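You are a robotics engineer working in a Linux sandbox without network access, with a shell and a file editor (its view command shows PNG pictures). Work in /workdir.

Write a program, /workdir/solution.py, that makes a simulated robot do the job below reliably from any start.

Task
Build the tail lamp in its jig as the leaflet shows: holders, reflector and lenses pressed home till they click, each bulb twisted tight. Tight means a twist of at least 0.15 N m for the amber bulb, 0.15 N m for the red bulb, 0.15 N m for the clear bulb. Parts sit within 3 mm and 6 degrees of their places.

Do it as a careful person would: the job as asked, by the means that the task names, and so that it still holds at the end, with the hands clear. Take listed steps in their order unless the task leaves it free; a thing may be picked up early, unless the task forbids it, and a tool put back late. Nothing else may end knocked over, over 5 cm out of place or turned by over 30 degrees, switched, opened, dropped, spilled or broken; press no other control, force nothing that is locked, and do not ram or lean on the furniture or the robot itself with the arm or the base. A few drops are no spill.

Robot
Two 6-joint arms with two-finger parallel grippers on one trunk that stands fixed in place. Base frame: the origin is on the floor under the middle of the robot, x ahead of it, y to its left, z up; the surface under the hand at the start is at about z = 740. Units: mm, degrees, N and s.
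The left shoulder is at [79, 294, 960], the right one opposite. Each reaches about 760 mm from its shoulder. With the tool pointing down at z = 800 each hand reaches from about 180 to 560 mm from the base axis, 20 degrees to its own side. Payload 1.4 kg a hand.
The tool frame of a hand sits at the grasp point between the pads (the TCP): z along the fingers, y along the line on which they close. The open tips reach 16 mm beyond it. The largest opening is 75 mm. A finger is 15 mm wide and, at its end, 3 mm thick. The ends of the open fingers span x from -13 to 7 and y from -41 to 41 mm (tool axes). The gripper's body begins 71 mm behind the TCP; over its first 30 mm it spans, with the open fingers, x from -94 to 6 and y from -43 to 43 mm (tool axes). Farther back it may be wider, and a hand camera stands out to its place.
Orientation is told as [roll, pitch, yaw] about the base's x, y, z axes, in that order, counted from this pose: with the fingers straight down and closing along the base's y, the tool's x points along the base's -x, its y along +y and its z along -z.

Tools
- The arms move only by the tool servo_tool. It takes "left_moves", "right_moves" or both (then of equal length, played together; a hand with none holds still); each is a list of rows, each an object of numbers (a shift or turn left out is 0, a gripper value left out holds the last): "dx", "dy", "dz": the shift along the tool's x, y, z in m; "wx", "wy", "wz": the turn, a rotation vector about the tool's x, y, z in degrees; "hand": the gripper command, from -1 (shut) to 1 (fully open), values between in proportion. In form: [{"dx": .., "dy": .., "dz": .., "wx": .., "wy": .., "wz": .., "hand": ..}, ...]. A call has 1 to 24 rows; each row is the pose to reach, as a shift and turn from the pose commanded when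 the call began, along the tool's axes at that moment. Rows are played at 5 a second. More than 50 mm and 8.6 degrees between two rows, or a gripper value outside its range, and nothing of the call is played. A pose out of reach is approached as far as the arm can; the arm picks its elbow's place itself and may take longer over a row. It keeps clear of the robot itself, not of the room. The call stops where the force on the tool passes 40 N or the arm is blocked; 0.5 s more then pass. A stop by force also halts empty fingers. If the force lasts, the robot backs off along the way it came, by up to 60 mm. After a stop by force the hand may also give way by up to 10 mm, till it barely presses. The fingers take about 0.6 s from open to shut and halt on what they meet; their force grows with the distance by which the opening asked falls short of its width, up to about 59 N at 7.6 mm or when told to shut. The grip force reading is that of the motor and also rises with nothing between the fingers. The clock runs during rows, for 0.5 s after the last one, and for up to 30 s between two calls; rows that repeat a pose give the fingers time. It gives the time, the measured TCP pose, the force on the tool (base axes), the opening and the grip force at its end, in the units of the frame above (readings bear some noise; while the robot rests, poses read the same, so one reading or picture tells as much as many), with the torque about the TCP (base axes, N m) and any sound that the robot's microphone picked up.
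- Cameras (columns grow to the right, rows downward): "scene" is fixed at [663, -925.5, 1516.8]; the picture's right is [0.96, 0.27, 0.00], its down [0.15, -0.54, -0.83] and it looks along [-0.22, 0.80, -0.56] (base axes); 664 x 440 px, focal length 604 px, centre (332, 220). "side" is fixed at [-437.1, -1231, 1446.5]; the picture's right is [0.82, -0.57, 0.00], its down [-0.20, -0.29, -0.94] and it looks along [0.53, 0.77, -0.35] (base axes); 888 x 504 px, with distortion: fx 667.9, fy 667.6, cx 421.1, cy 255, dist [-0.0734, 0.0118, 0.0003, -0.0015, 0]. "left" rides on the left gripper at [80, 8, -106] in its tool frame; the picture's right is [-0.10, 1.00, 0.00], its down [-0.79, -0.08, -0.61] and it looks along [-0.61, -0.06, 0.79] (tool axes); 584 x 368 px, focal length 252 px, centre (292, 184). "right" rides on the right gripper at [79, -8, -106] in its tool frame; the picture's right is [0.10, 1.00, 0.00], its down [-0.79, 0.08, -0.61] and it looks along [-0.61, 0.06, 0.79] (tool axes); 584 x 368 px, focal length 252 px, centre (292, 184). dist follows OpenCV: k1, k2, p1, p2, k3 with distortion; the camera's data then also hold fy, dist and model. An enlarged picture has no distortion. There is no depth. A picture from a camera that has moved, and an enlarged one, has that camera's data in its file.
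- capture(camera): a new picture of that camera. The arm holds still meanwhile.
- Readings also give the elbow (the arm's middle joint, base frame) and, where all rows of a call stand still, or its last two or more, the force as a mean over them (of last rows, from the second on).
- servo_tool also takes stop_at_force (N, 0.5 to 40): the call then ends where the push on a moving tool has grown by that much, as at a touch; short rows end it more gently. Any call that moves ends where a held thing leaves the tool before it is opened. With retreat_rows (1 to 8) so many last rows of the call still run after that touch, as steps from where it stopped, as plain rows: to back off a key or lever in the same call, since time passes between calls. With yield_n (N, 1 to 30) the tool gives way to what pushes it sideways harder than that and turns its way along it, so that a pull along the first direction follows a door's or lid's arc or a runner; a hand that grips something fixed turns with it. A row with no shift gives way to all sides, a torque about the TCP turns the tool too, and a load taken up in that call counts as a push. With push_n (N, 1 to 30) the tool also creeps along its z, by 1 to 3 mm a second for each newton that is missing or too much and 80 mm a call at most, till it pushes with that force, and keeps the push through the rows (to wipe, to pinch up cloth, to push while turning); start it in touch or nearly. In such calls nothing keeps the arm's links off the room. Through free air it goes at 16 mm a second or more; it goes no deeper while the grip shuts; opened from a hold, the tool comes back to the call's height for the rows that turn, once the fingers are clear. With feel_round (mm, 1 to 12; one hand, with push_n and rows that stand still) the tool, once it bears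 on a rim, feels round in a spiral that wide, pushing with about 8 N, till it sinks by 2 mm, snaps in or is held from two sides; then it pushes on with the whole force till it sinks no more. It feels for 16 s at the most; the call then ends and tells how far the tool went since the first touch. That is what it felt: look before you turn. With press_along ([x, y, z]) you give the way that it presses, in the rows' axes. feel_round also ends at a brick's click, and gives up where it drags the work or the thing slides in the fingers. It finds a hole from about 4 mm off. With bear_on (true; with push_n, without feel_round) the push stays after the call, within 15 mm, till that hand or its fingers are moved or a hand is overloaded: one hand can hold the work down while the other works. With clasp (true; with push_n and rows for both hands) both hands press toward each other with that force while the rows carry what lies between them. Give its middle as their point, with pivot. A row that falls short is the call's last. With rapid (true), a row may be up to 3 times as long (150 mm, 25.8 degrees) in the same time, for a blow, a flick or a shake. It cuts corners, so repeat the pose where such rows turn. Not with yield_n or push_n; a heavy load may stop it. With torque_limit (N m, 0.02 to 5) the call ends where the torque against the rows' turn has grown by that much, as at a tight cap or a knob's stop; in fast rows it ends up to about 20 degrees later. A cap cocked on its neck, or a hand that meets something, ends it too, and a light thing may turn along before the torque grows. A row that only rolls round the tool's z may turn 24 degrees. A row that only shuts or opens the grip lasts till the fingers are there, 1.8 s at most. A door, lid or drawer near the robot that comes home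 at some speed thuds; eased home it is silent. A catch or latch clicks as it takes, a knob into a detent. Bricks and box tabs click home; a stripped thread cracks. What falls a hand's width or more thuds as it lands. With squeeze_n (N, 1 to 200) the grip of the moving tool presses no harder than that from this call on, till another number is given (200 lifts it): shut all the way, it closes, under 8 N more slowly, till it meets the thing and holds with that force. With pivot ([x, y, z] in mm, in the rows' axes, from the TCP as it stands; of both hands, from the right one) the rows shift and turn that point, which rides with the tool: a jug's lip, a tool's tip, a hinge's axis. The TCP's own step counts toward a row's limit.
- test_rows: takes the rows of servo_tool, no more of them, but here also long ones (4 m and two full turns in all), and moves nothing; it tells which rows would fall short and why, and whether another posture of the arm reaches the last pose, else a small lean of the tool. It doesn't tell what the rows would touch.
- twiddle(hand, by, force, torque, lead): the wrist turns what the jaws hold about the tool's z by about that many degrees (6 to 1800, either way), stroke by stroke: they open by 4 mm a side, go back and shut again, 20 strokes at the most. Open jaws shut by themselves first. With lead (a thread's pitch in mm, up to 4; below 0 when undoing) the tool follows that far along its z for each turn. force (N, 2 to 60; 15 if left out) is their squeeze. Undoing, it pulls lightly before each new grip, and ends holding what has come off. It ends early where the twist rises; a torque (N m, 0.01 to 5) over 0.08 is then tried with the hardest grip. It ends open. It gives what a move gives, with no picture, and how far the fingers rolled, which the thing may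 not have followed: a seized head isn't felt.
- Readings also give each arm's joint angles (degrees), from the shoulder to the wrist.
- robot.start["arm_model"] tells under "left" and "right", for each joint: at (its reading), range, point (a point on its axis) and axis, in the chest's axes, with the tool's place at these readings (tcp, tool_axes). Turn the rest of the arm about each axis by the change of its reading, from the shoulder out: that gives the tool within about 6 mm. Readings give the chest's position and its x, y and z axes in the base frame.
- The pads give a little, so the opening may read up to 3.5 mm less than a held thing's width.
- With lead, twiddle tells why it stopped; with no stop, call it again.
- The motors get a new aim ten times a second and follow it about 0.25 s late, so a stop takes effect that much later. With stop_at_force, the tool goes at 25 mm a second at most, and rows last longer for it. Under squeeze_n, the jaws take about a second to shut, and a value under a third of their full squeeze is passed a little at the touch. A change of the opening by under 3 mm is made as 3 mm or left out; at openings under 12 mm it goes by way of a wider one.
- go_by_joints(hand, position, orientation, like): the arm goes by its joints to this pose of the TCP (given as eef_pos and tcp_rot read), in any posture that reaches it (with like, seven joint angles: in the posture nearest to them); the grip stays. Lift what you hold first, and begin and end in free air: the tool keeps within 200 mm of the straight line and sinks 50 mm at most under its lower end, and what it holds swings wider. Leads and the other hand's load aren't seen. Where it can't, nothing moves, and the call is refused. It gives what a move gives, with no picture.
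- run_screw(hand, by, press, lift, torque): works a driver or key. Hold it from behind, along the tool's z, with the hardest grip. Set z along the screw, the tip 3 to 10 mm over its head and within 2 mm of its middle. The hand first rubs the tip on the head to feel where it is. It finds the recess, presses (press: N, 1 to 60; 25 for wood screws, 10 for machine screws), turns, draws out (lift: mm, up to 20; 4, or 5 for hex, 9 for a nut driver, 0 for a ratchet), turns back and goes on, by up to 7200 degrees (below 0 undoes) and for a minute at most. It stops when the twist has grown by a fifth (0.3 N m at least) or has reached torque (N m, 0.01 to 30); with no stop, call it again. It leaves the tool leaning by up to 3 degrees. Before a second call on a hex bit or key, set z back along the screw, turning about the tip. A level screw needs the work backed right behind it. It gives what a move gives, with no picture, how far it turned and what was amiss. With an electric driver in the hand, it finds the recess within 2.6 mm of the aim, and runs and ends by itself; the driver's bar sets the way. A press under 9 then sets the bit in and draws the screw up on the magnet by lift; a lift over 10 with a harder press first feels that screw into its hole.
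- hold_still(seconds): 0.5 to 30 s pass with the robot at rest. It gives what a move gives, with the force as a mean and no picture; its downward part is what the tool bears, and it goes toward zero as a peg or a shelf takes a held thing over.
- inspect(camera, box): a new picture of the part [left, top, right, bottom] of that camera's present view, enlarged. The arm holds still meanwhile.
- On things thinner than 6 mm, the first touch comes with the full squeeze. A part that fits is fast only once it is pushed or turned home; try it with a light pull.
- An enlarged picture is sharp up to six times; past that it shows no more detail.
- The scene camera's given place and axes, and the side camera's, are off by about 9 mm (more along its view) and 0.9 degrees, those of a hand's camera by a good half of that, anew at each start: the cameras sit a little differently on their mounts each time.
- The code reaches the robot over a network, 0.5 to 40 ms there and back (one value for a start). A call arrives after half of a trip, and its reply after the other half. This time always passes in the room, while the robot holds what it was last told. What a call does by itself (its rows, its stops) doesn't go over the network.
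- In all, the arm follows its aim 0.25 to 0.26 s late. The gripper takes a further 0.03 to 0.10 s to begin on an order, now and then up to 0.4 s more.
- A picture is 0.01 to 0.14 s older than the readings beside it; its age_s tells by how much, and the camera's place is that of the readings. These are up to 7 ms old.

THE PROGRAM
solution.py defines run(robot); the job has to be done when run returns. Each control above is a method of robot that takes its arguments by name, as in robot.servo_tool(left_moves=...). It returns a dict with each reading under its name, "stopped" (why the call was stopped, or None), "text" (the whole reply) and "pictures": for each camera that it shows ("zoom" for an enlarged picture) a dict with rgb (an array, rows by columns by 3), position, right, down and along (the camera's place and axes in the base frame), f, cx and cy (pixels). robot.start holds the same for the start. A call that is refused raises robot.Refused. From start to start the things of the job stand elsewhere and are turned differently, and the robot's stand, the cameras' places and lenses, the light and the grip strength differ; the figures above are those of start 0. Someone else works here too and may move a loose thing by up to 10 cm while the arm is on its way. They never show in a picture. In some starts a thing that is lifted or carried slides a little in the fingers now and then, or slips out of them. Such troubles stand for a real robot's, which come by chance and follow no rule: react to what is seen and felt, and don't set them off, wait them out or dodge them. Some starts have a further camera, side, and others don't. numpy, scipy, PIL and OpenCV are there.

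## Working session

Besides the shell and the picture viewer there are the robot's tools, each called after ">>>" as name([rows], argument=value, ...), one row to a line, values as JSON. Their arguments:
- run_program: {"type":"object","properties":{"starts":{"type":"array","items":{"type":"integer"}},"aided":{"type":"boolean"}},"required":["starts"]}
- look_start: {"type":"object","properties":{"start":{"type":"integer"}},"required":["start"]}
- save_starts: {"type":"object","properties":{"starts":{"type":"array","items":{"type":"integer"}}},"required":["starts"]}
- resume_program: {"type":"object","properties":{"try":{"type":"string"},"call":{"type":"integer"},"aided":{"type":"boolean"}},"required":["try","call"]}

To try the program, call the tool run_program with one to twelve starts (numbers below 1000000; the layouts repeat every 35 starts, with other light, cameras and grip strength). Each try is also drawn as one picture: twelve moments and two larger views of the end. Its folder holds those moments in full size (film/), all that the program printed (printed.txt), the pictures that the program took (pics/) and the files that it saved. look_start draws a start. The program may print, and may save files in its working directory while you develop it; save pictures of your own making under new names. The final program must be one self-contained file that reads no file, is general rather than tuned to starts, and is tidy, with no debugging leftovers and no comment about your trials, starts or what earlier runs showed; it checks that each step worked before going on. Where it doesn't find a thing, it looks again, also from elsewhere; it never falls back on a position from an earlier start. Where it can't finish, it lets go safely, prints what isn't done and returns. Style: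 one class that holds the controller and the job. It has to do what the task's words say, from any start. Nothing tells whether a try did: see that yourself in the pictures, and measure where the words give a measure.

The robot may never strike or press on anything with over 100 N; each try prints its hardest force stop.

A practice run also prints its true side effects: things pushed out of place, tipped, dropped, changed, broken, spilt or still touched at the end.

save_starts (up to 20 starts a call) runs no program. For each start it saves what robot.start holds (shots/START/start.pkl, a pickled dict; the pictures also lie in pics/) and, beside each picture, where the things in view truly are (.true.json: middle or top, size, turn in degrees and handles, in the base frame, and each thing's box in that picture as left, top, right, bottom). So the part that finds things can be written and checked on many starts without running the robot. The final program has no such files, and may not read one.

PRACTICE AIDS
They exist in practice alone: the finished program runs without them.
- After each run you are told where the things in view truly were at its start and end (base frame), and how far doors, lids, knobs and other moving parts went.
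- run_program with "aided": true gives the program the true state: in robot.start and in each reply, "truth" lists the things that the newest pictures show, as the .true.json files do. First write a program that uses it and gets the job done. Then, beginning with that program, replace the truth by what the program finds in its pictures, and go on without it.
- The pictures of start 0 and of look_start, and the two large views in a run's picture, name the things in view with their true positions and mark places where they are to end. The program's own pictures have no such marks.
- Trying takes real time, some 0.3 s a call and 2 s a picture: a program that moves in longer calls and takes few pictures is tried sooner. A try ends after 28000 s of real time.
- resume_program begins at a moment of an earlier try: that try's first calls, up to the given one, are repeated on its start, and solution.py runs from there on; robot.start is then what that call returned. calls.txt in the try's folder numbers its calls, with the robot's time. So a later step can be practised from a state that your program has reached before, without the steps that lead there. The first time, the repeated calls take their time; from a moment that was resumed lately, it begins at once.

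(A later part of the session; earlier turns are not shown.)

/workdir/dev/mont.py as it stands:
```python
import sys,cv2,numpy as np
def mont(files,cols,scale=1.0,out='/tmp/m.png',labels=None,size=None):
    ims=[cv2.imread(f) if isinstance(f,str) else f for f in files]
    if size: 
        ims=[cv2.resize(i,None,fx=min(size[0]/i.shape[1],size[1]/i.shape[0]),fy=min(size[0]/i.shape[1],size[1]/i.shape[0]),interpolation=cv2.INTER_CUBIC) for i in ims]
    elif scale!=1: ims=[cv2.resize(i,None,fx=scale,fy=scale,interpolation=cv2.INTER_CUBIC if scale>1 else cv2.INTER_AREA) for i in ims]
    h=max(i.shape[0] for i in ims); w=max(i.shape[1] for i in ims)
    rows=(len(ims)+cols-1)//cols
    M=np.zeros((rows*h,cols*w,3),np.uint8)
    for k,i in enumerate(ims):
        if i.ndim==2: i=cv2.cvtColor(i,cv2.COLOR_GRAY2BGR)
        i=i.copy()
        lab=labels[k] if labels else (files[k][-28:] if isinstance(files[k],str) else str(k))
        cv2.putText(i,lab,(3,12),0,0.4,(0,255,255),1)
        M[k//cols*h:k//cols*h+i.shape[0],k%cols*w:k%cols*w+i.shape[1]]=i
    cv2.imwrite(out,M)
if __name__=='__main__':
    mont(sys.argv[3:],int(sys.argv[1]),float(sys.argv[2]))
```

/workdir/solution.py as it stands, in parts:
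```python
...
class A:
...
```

View /tmp/m.png

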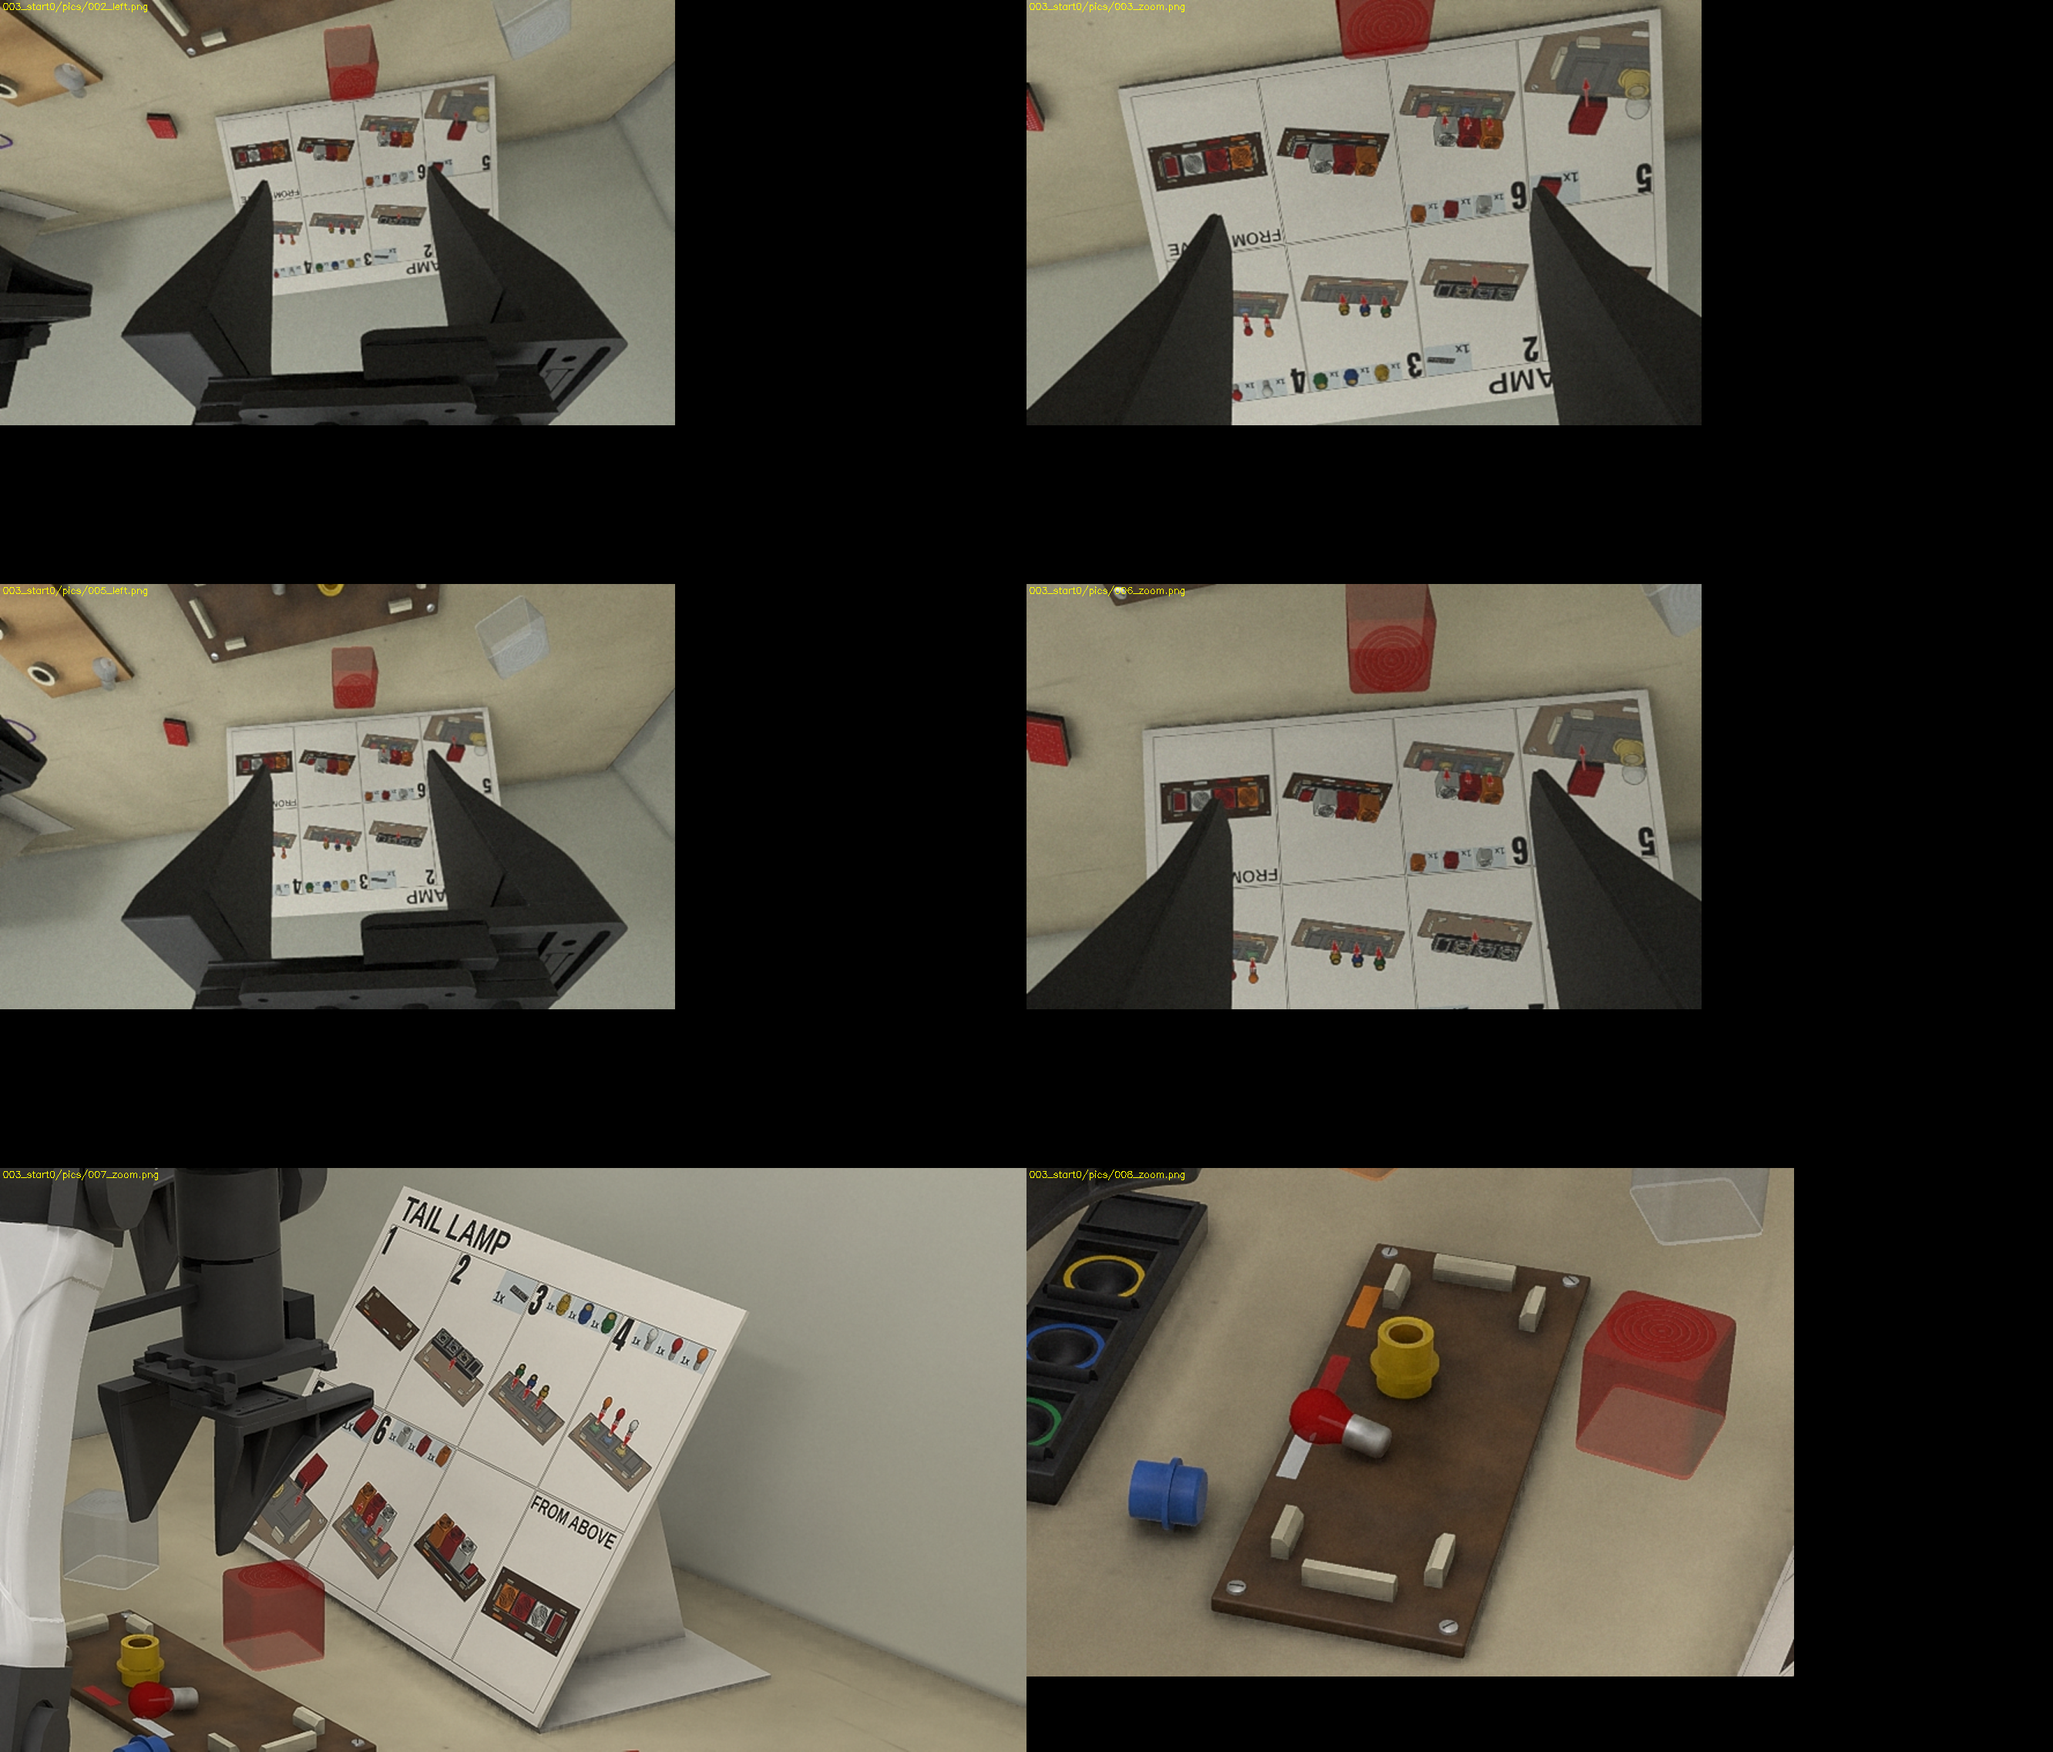

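View /workdir/runs/003_start0/film.png

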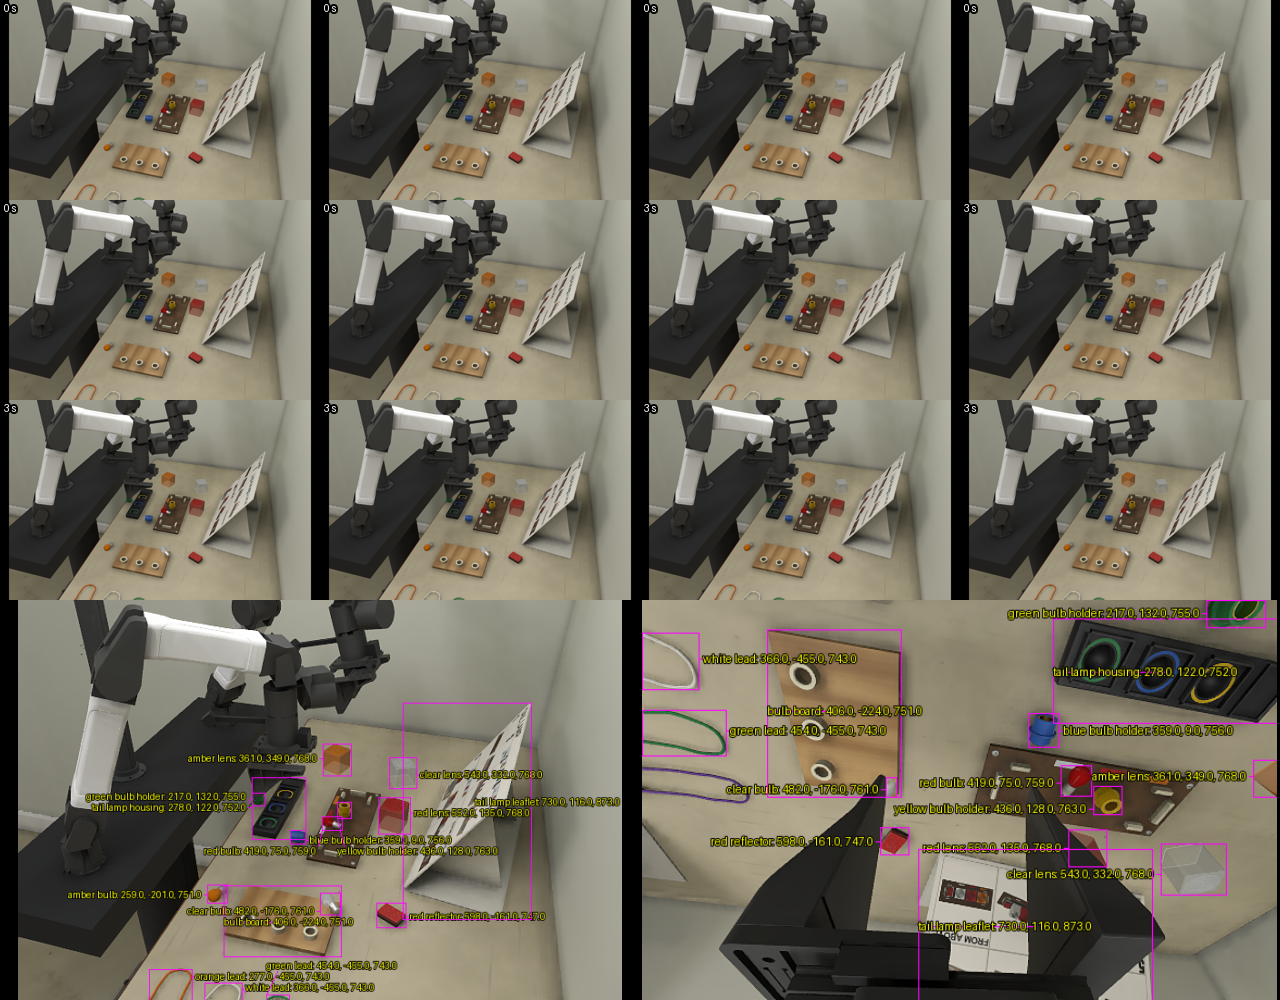

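```bash
cd /workdir; cat > /tmp/a.py <<'E'
import pickle,numpy as np
from scipy.spatial.transform import Rotation as Rot
np.set_printoptions(precision=2,suppress=True,linewidth=200)
for s in [0,1,2,3,5,9,16,21]:
    st=pickle.load(open(f'shots/{s}/start.pkl','rb'))
    for h in('left','right'):
        m=st['arm_model'][h]
        P=np.array(m['point']);A=np.array(m['axis']);q=np.array(m['at']);T=np.array(m['tcp']);R=np.array(m['tool_axes']).T
        tgt=np.array([0,0,0,90,90,90,0.])
        for i in range(6,-1,-1):
            if i==2: continue
            Q=Rot.from_rotvec(A[i]/np.linalg.norm(A[i])*np.radians(tgt[i]-q[i])).as_matrix()
            P[i+1:]=(P[i+1:]-P[i])@Q.T+P[i];A[i+1:]=A[i+1:]@Q.T;T=Q@(T-P[i])+P[i];R=Q@R
        if s==0: print(P,A,R,m['range'])
        p=st['pictures'][h]
        Rt=Rot.from_euler('xyz',st[h+'_tcp_rot'],degrees=True).as_matrix()@np.diag([-1.,1,-1])
        print(s,h,P[[0,1,3,4,5,6]].ravel().round(1),T,'cam',Rt.T@(p['position']-st[h+'_eef_pos']),Rt.T@p['along'],p['f'],p['cx'],p['cy'],p['rgb'].shape,'dist' in p)
for s in range(35):
    st=pickle.load(open(f'shots/{s}/start.pkl','rb'))
    print(s,[(c,p['rgb'].shape[:2],p['f'],'dist' in p) for c,p in st['pictures'].items()],st['pictures']['side']['position'])
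E
python3 /tmp/a.py
```

```text
[[ 60.   300.   -40.9 ]
 [ 80.   299.97   0.  ]
 [ 80.   299.97   0.  ]
 [ 79.99 299.98 263.95]
 [325.05 300.   323.96]
 [364.53 299.93 249.98]
 [325.02 300.03 214.65]] [[ 0.  0. -1.]
 [ 0.  1.  0.]
 [ 0.  0.  0.]
 [ 0.  1. -0.]
 [ 0.  1. -0.]
 [ 1. -0.  0.]
 [ 0. -0.  1.]] [[-1.  0. -0.]
 [ 0.  1.  0.]
 [ 0.  0. -1.]] [[-148.0, 173.0], [-88.0, 118.0], [0.0, 0.0], [2.0, 175.0], [-88.0, 88.0], [2.0, 178.0], [-118.0, 118.0]]
0 left [ 60.  300.  -40.9  80.  300.    0.   80.  300.  263.9 325.  300.  324.  364.5 299.9 250.  325.  300.  214.7] [281.05 300.01  83.74] cam [  80.04    7.95 -106.76] [-0.61 -0.06  0.79] 252.0 292.0 184.0 (368, 584, 3) False
[[  60.   -300.    -40.9 ]
 [  80.   -299.98   -0.  ]
 [  80.   -299.98   -0.  ]
 [  80.08 -299.97  264.02]
 [ 325.01 -300.    324.  ]
 [ 364.49 -299.93  249.94]
 [ 324.98 -299.96  214.69]] [[ 0.  0.  1.]
 [-0.  1.  0.]
 [ 0.  0.  0.]
 [-0.  1. -0.]
 [-0.  1. -0.]
 [-1. -0.  0.]
 [-0. -0. -1.]] [[-1. -0. -0.]
 [-0.  1. -0.]
 [ 0. -0. -1.]] [[-148.0, 173.0], [-88.0, 118.0], [0.0, 0.0], [2.0, 175.0], [-88.0, 88.0], [2.0, 178.0], [-118.0, 118.0]]
0 right [  60.  -300.   -40.9   80.  -300.    -0.    80.1 -300.   264.   325.  -300.   324.   364.5 -299.9  249.9  325.  -300.   214.7] [ 280.94 -299.94   83.67] cam [  79.36   -7.88 -107.52] [-0.61  0.06  0.79] 252.0 292.0 184.0 (368, 584, 3) False
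1 left [ 60.  300.  -40.9  80.  299.9   0.   80.  299.9 264.  325.  300.  324.  364.5 300.1 250.  325.1 300.  214.7] [281.04 300.04  83.75] cam [  79.69    7.3  -106.83] [-0.61 -0.06  0.79] 252.0 292.0 184.0 (368, 584, 3) False
1 right [  60.  -300.   -40.9   80.  -299.9    0.    80.  -299.9  264.   325.  -300.   324.1  364.6 -300.   250.   325.  -300.   214.7] [ 280.98 -299.99   83.74] cam [  79.3    -7.52 -107.32] [-0.61  0.06  0.79] 252.0 292.0 184.0 (368, 584, 3) False
2 left [ 60.  300.  -40.9  80.  300.    0.   80.  300.  264.  325.1 299.9 324.  364.5 300.  250.  325.  300.  214.7] [280.98 299.96  83.65] cam [  79.44    8.01 -107.51] [-0.61 -0.06  0.79] 252.0 292.0 184.0 (368, 584, 3) False
2 right [  60.  -300.   -40.9   80.  -300.     0.    80.  -300.   264.   325.  -299.9  324.   364.5 -300.   250.   325.1 -300.   214.7] [ 281.09 -300.     83.68] cam [  79.3    -7.77 -108.26] [-0.61  0.06  0.79] 252.0 292.0 184.0 (368, 584, 3) False
3 left [ 60.  300.  -40.9  80.  300.    0.   80.  300.  264.  325.  299.9 323.9 364.6 300.  249.9 325.  300.  214.6] [281.04 300.03  83.66] cam [  79.12    7.55 -106.96] [-0.61 -0.06  0.79] 252.0 292.0 184.0 (368, 584, 3) False
3 right [  60.  -300.   -40.9   80.  -300.     0.    80.  -300.   264.   325.  -299.9  324.   364.6 -300.   250.   325.  -300.   214.7] [ 281.01 -300.02   83.68] cam [  79.89   -7.94 -107.19] [-0.61  0.06  0.79] 252.0 292.0 184.0 (368, 584, 3) False
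5 left [ 60.  300.  -40.9  80.  299.9   0.   80.  300.  264.  325.  300.  324.  364.5 300.  250.  325.  300.  214.7] [280.97 299.97  83.74] cam [  79.31    7.72 -107.25] [-0.61 -0.06  0.79] 252.0 292.0 184.0 (368, 584, 3) False
5 right [  60.  -300.   -40.9   80.  -300.     0.    80.  -299.9  264.   325.  -300.   324.   364.6 -300.   250.   325.  -300.   214.6] [ 281.06 -300.02   83.66] cam [  79.61   -7.77 -107.05] [-0.61  0.06  0.79] 252.0 292.0 184.0 (368, 584, 3) False
9 left [ 60.  300.  -40.9  80.  300.    0.   80.  300.  264.  325.1 300.  324.  364.5 300.  250.  325.  300.  214.7] [280.92 300.02  83.7 ] cam [  79.5     7.99 -107.34] [-0.61 -0.06  0.79] 252.0 292.0 184.0 (368, 584, 3) False
9 right [  60.  -300.   -40.9   80.  -299.9   -0.    79.9 -300.   264.   325.  -299.9  324.   364.5 -299.9  250.   325.  -299.9  214.7] [ 281.02 -300.03   83.71] cam [  79.47   -7.86 -107.75] [-0.61  0.06  0.79] 252.0 292.0 184.0 (368, 584, 3) False
16 left [ 60.  300.  -40.9  80.  299.9   0.   80.  300.  264.  325.  300.  324.  364.5 300.  250.  325.  300.  214.7] [281.01 300.03  83.68] cam [  79.62    7.95 -107.01] [-0.61 -0.06  0.79] 252.0 292.0 184.0 (368, 584, 3) False
16 right [  60.  -300.   -40.9   80.  -299.9    0.    80.  -300.   264.   325.  -300.   324.1  364.5 -300.   250.1  324.9 -300.   214.8] [ 280.97 -299.96   83.73] cam [  79.26   -7.96 -107.61] [-0.61  0.06  0.79] 252.0 292.0 184.0 (368, 584, 3) False
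21 left [ 60.  300.  -40.9  80.  300.    0.   80.1 300.  264.  325.  299.9 324.  364.5 300.  249.9 325.  300.  214.7] [280.98 299.99  83.67] cam [  79.5     8.15 -106.84] [-0.61 -0.06  0.79] 252.0 292.0 184.0 (368, 584, 3) False
21 right [  60.  -300.   -40.9   80.  -299.9    0.    80.  -299.9  264.   325.  -300.   324.   364.5 -300.   249.9  325.  -300.   214.7] [ 280.98 -299.95   83.7 ] cam [  79.19   -8.07 -107.54] [-0.61  0.06  0.79] 252.0 292.0 184.0 (368, 584, 3) False
0 [('scene', (440, 664), 604.4, False), ('right', (368, 584), 252.0, False), ('left', (368, 584), 252.0, False), ('side', (504, 888), 667.9, True)] [ -437.1 -1231.   1446.5]
1 [('scene', (440, 664), 454.0, False), ('right', (368, 584), 252.0, False), ('left', (368, 584), 252.0, False), ('side', (504, 888), 657.1, True)] [ 548.  -833.7 1168.1]
2 [('scene', (440, 664), 447.9, False), ('right', (368, 584), 252.0, False), ('left', (368, 584), 252.0, False), ('side', (504, 888), 642.6, True)] [ 148.6 -789.1 1055.2]
3 [('scene', (440, 664), 535.1, False), ('right', (368, 584), 252.0, False), ('left', (368, 584), 252.0, False), ('side', (504, 888), 667.9, True)] [ -204.4 -1094.1  1100.6]
4 [('scene', (440, 664), 604.4, False), ('right', (368, 584), 252.0, False), ('left', (368, 584), 252.0, False), ('side', (504, 888), 654.7, True)] [ 364.4 -992.4 1112.2]
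5 [('scene', (440, 664), 502.5, False), ('right', (368, 584), 252.0, False), ('left', (368, 584), 252.0, False), ('side', (504, 888), 618.5, True)] [  -0.4 -712.3 1219.9]
6 [('scene', (440, 664), 454.8, False), ('right', (368, 584), 252.0, False), ('left', (368, 584), 252.0, False), ('side', (504, 888), 667.9, True)] [ -192.8 -1525.6  1440.8]
7 [('scene', (440, 664), 482.5, False), ('right', (368, 584), 252.0, False), ('left', (368, 584), 252.0, False), ('side', (504, 888), 614.2, True)] [ 370.1 -875.7 1158.9]
8 [('scene', (440, 664), 444.7, False), ('right', (368, 584), 252.0, False), ('left', (368, 584), 252.0, False), ('side', (504, 888), 667.9, True)] [   43.9 -1256.9  1189.5]
9 [('scene', (440, 664), 604.4, False), ('right', (368, 584), 252.0, False), ('left', (368, 584), 252.0, False), ('side', (504, 888), 667.9, True)] [ -273.6 -1039.5  1267.2]
10 [('scene', (440, 664), 604.4, False), ('right', (368, 584), 252.0, False), ('left', (368, 584), 252.0, False), ('side', (504, 888), 667.9, True)] [  24.8 -862.7 1078.3]
11 [('scene', (440, 664), 496.9, False), ('right', (368, 584), 252.0, False), ('left', (368, 584), 252.0, False), ('side', (504, 888), 667.9, True)] [  -1.2 -807.6 1220.6]
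12 [('scene', (440, 664), 438.6, False), ('right', (368, 584), 252.0, False), ('left', (368, 584), 252.0, False), ('side', (504, 888), 622.4, True)] [  87.  -843.7 1190. ]
13 [('scene', (440, 664), 400.7, False), ('right', (368, 584), 252.0, False), ('left', (368, 584), 252.0, False), ('side', (504, 888), 667.9, True)] [ 860.2 -771.4 1153.2]
14 [('scene', (440, 664), 604.4, False), ('right', (368, 584), 252.0, False), ('left', (368, 584), 252.0, False), ('side', (504, 888), 598.7, True)] [ 197.3  -48.1 1832.8]
15 [('scene', (440, 664), 506.2, False), ('right', (368, 584), 252.0, False), ('left', (368, 584), 252.0, False), ('side', (504, 888), 667.9, True)] [-271.7 -908.4 1416.5]
16 [('scene', (440, 664), 492.6, False), ('right', (368, 584), 252.0, False), ('left', (368, 584), 252.0, False), ('side', (504, 888), 657.6, True)] [ 719.6 -819.2 1168.8]
17 [('scene', (440, 664), 447.1, False), ('right', (368, 584), 252.0, False), ('left', (368, 584), 252.0, False), ('side', (504, 888), 667.9, True)] [-111.4 -808.1 1071.5]
18 [('scene', (440, 664), 458.9, False), ('right', (368, 584), 252.0, False), ('left', (368, 584), 252.0, False), ('side', (504, 888), 667.9, True)] [  -7.  -757.8 1199.4]
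19 [('scene', (440, 664), 604.4, False), ('right', (368, 584), 252.0, False), ('left', (368, 584), 252.0, False), ('side', (504, 888), 529.2, True)] [ 134.6 -168.3 1773.7]
20 [('scene', (440, 664), 400.3, False), ('right', (368, 584), 252.0, False), ('left', (368, 584), 252.0, False), ('side', (504, 888), 667.9, True)] [-1097.8 -1538.8  1341.5]
21 [('scene', (440, 664), 403.2, False), ('right', (368, 584), 252.0, False), ('left', (368, 584), 252.0, False), ('side', (504, 888), 667.9, True)] [ -644.5 -1219.5  1401.5]
22 [('scene', (440, 664), 461.6, False), ('right', (368, 584), 252.0, False), ('left', (368, 584), 252.0, False), ('side', (504, 888), 667.9, True)] [ -227.  -1008.9  1315.2]
23 [('scene', (440, 664), 443.6, False), ('right', (368, 584), 252.0, False), ('left', (368, 584), 252.0, False), ('side', (504, 888), 667.9, True)] [  -60.4 -1175.7  1202.4]
24 [('scene', (440, 664), 437.6, False), ('right', (368, 584), 252.0, False), ('left', (368, 584), 252.0, False), ('side', (504, 888), 667.9, True)] [-1180.8 -1279.3  1482.4]
25 [('scene', (440, 664), 568.2, False), ('right', (368, 584), 252.0, False), ('left', (368, 584), 252.0, False), ('side', (504, 888), 667.9, True)] [ -383.9 -1463.9  1328.3]
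26 [('scene', (440, 664), 592.6, False), ('right', (368, 584), 252.0, False), ('left', (368, 584), 252.0, False), ('side', (504, 888), 667.9, True)] [  695.7 -1109.1  1196.1]
27 [('scene', (440, 664), 516.0, False), ('right', (368, 584), 252.0, False), ('left', (368, 584), 252.0, False), ('side', (504, 888), 592.2, True)] [  19.4 -763.4 1170.1]
28 [('scene', (440, 664), 601.2, False), ('right', (368, 584), 252.0, False), ('left', (368, 584), 252.0, False), ('side', (504, 888), 667.9, True)] [  156.2 -1236.8  1308.4]
29 [('scene', (440, 664), 604.4, False), ('right', (368, 584), 252.0, False), ('left', (368, 584), 252.0, False), ('side', (504, 888), 667.9, True)] [-123.7 -699.5 1134.1]
30 [('scene', (440, 664), 604.4, False), ('right', (368, 584), 252.0, False), ('left', (368, 584), 252.0, False), ('side', (504, 888), 667.9, True)] [ -442.5 -1395.1  1402.4]
31 [('scene', (440, 664), 514.7, False), ('right', (368, 584), 252.0, False), ('left', (368, 584), 252.0, False), ('side', (504, 888), 667.9, True)] [ -127.3 -1159.   1107.3]
32 [('scene', (440, 664), 442.5, False), ('right', (368, 584), 252.0, False), ('left', (368, 584), 252.0, False), ('side', (504, 888), 667.9, True)] [   27.2 -1191.7  1119.1]
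33 [('scene', (440, 664), 432.4, False), ('right', (368, 584), 252.0, False), ('left', (368, 584), 252.0, False), ('side', (504, 888), 664.8, True)] [ 319.5 -855.8 1105.8]
34 [('scene', (440, 664), 573.1, False), ('right', (368, 584), 252.0, False), ('left', (368, 584), 252.0, False), ('side', (504, 888), 667.9, True)] [   -4.1 -1227.8  1157.7]
```

```bash
cd /workdir; python3 dev/mont.py 4 0.75 shots/{12,13,14,15,16,18,21,22,23,24,25,26,28,30,32,33}/pics/000_scene.png
```

```text
(no output)
```

View /tmp/m.png

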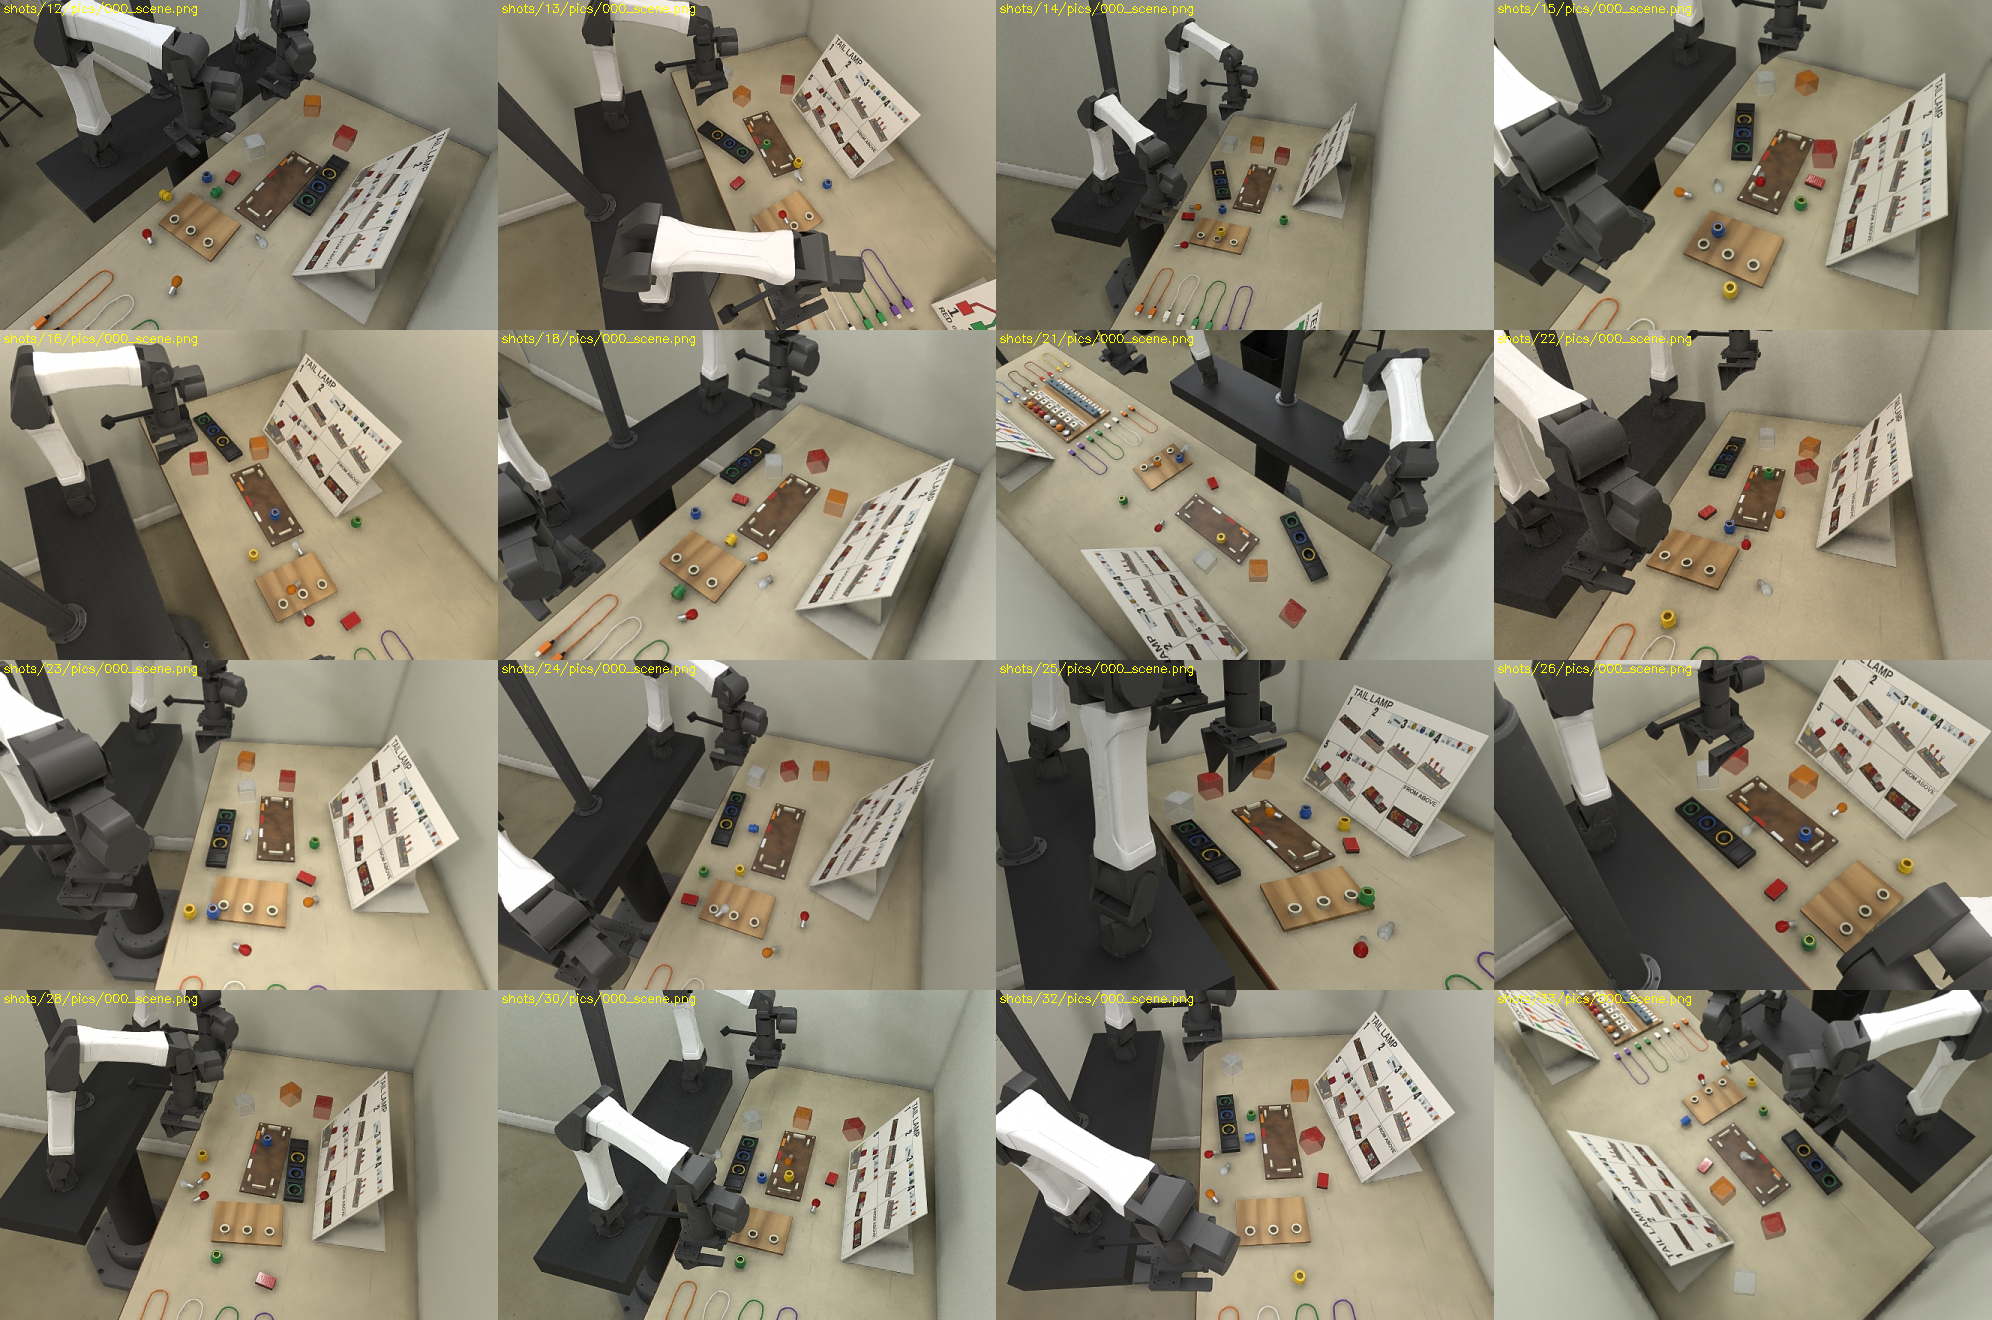

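```bash
cd /workdir; cat > dev/kin.py <<'E'
import numpy as np, time, pickle, os
from scipy.spatial.transform import Rotation as Rot
R0=np.diag([-1.,1,-1]); SIDE={'left':1,'right':-1}
def rpy(r): return Rot.from_euler('xyz',r,degrees=True).as_matrix()@R0
def to_rpy(R): return Rot.from_matrix(R@R0).as_euler('xyz',degrees=True)
def rv(v): return Rot.from_rotvec(np.radians(v)).as_matrix()
def lg(R): return np.degrees(Rot.from_matrix(R).as_rotvec())
def Rx(a): return rv([a,0,0])
def Ry(a): return rv([0,a,0])
def Rz(a): return rv([0,0,a])
LO=np.array([-148,-88,2,-88,2,-118.]);HI=np.array([173,118,175,88,178,118.])
def fk(h,q):
    s=SIDE[h]; Z=Rz(-s*q[0]); a2=q[1];a3=a2+q[2]-90;a4=a3+q[3]-90
    W=np.array([60,300*s,960.])+Z@(np.array([20,0,0])+Ry(a2)@[0,0,264]+Ry(a3)@[245,0,60]+Ry(a4)@[0,0,-74])
    R=Z@Ry(a4)@Rx(s*(q[4]-90))@Rz(s*q[5])@R0
    return W+R@[44,0,166.3],R
def ik(h,p,R):
    s=SIDE[h]; W=np.array(p)-R@[44,0,166.3]-[60,300*s,960.]
    ph=np.degrees(np.arctan2(W[1],W[0])); M=Rz(-ph)@R@R0
    b=np.degrees(np.arcsin(-M[1,2]));a4=np.degrees(np.arctan2(M[0,2],M[2,2]));c=np.degrees(np.arctan2(M[1,0],M[1,1]))
    v=Rz(-ph)@W-[20,0,0]-Ry(a4)@[0,0,-74]; d=np.hypot(v[0],v[2]); L=np.hypot(245,60)
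    ca=(264**2+d*d-L*L)/(2*264*d); cb=(264**2+L*L-d*d)/(2*264*L)
    if abs(ca)>1 or abs(cb)>1: return None
    a2=np.degrees(np.arctan2(v[0],v[2])-np.arccos(ca)); q3=180-np.degrees(np.arccos(cb))+np.degrees(np.arctan2(60,245))
    q=np.array([-s*ph,a2,q3,a4-(a2+q3-90)+90,90+s*b,s*c])
    return q
def ok(h,p,R,m=3):
    q=ik(h,p,R); return q is not None and (q>LO+m).all() and (q<HI-m).all() and q[2]>24
def q6(r,h): return np.array(r[h+'_joint angles'])[[0,1,3,4,5,6]]
def cam_of(h,p,R):
    s=SIDE[h]; return np.array(p)+R@[79.5,8*s,-107.3]
class A:
    def __init__(s,robot):
        s.r=robot; s.last=robot.start; s.log=[('start',{},robot.start,None,0)]
        s.cmd={h:(np.array(robot.start[h+'_eef_pos']),rpy(robot.start[h+'_tcp_rot'])) for h in('left','right')}
    def call(s,name,**kw):
        t=time.time(); r=getattr(s.r,name)(**kw); s.log.append((name,kw,r,dict(s.cmd),time.time()-t))
        if 'clock' in r: s.last=r
        return r
    def save(s): pickle.dump(s.log,open('log.pkl','wb'))
    def pose(s,h): return np.array(s.last[h+'_eef_pos']),rpy(s.last[h+'_tcp_rot'])
    def go(s,h,p,R=None,hand=None,step=40,hold=0,**kw):
        p0,Q=s.cmd[h]
        if R is None: R=Q
        d=Q.T@(np.array(p)-p0); w=lg(Q.T@R)
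        n=max(1,int(np.ceil(max(np.linalg.norm(d)/step,np.linalg.norm(w)/8))))
        if n+hold>24:
            s.go(h,(p0+p)/2,Q@rv(w/2),hand,step); return s.go(h,p,R,hand,step,hold,**kw)
        rows=[dict(zip(('dx','dy','dz','wx','wy','wz'),[float(v) for v in list(d*k/n/1000)+list(w*k/n)])) for k in list(range(1,n+1))+[n]*hold]
        if hand is not None:
            for r in rows: r['hand']=hand
        s.cmd[h]=(np.array(p,float),R)
        return s.call('servo_tool',**{h+'_moves':rows},**kw)
    def truth(s,name):
        for e in s.log[::-1]:
            for t in e[2].get('truth',[]) or []:
                if t['name']==name: return t
    def zoom(s,h,P,size):
        p,R=s.pose(h); c=cam_of(h,p,R); k=s.r.start['pictures'][h]; R1=rpy(s.r.start[h+'_tcp_rot'])
        C=R@R1.T@np.array([k['right'],k['down'],k['along']]).T
        v=C.T@(np.array(P)-c); u=v[:2]/v[2]*252+[292,184]; hh=size/v[2]*252/2; ww=hh*584/368
        return s.call('inspect',camera=h,box=[int(max(0,u[0]-ww)),int(max(0,u[1]-hh)),int(min(584,u[0]+ww)),int(min(368,u[1]+hh))])
def view(h,P,dist,yaw,pitch,up=20,roll=0):
    R=Rz(yaw)@rpy([roll,pitch,0]); a=np.radians(37.5-up); d=R@np.array([-np.sin(a),-0.04*SIDE[h],np.cos(a)])
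    return np.array(P)-d*dist-R@[79.5,8*SIDE[h],-107.3],R
E
cat > solution.py <<'E'
import sys,os
print(os.getcwd(), os.path.exists('/workdir/dev/kin.py'), os.cpu_count())
sys.path.insert(0,'/workdir/dev')
from kin import *
def run(robot):
    a=A(robot); rng=np.random.default_rng(1)
    print(robot.start['truth'][0] if isinstance(robot.start['truth'],list) else robot.start['truth'])
    a.go('right',[280,-400,950],rpy([0,0,0]))
    J=np.array([440,40,748.])
    n=0
    while n<40:
        p,R=view('left',J+rng.uniform(-1,1,3)*[20,30,0],rng.uniform(190,300),rng.uniform(-130,70),rng.uniform(-25,35),roll=rng.uniform(-20,20))
        if not ok('left',p,R) or p[2]<850: continue
        p0,Q=a.cmd['left']
        if not all(ok('left',p0+(p-p0)*t,Q@rv(lg(Q.T@R)*t)) for t in np.linspace(0,1,12)): continue
        a.go('left',p,R); a.call('capture',camera='left'); n+=1
        if n%2: a.zoom('left',J,170)
    a.save()
E
```

```text
(no output)
```

>>> run_program(starts=[12], aided=true)

```text
start 12: the program ran to its end; ended at 101 s after 101 calls; force stops 0; side effects: none; picture: runs/004_start12/film.png
truly, at the start (base frame, mm): tail lamp housing middle [541.0, 90.0, 752.0], turned 92.0 degrees; green bulb holder middle [321.0, -140.0, 755.0], turned 179.0 degrees; blue bulb holder middle [260.0, -117.0, 755.0], turned -31.0 degrees; yellow bulb holder middle [214.0, -243.0, 755.0], turned 88.0 degrees; amber bulb middle [430.0, -402.0, 751.0], turned -118.0 degrees; red bulb middle [278.0, -360.0, 751.0], turned -64.0 degrees; clear bulb middle [517.0, -177.0, 751.0], turned 119.0 degrees; red reflector middle [317.0, -64.0, 747.0], turned -171.0 degrees; amber lens middle [334.0, 351.0, 768.0], turned 124.0 degrees; red lens middle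 [505.0, 282.0, 768.0], turned 93.0 degrees; clear lens middle [299.0, 64.0, 768.0], turned 61.0 degrees; bulb board middle [354.0, -244.0, 751.0], turned -86.0 degrees; tail lamp leaflet middle [715.0, 15.0, 873.0], turned -86.0 degrees
truly, at the end (base frame, mm): tail lamp housing middle [541.0, 90.0, 752.0], turned 92.0 degrees; green bulb holder middle [321.0, -140.0, 755.0], turned 179.0 degrees; blue bulb holder middle [260.0, -117.0, 755.0], turned -31.0 degrees; yellow bulb holder middle [214.0, -243.0, 755.0], turned 88.0 degrees; amber bulb middle [430.0, -402.0, 751.0], turned -118.0 degrees; red bulb middle [278.0, -360.0, 751.0], turned -64.0 degrees; clear bulb middle [517.0, -177.0, 751.0], turned 119.0 degrees; red reflector middle [317.0, -64.0, 747.0], turned -171.0 degrees; amber lens middle [334.0, 351.0, 768.0], turned 124.0 degrees; red lens middle [505.0, 282.0, 768.0], turned 93.0 degrees; clear lens middle [299.0, 64.0, 768.0], turned 61.0 degrees; orange lead middle [277.0, -555.0, 743.0]; bulb board middle [354.0, -244.0, 751.0], turned -86.0 degrees; tail lamp leaflet middle [715.0, 15.0, 873.0], turned -86.0 degrees; white lead middle [365.0, -555.0, 743.0]; green lead middle [453.0, -555.0, 743.0]
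/workdir/runs/004_start12 True 2
{'name': 'tail lamp housing', 'centre': [541.0, 90.0, 752.0], 'size': [236.0, 58.0, 24.0], 'yaw': 92.0, 'tilt': 0, 'foot_top_z': [740.0, 764.0]}
```

```bash
cd /workdir; ls runs/*
```

```text
runs/003_start0:
calls.txt
film
film.png
pics
printed.txt
solution.py

runs/004_start12:
calls.txt
film
film.png
log.pkl
pics
printed.txt
solution.py
```

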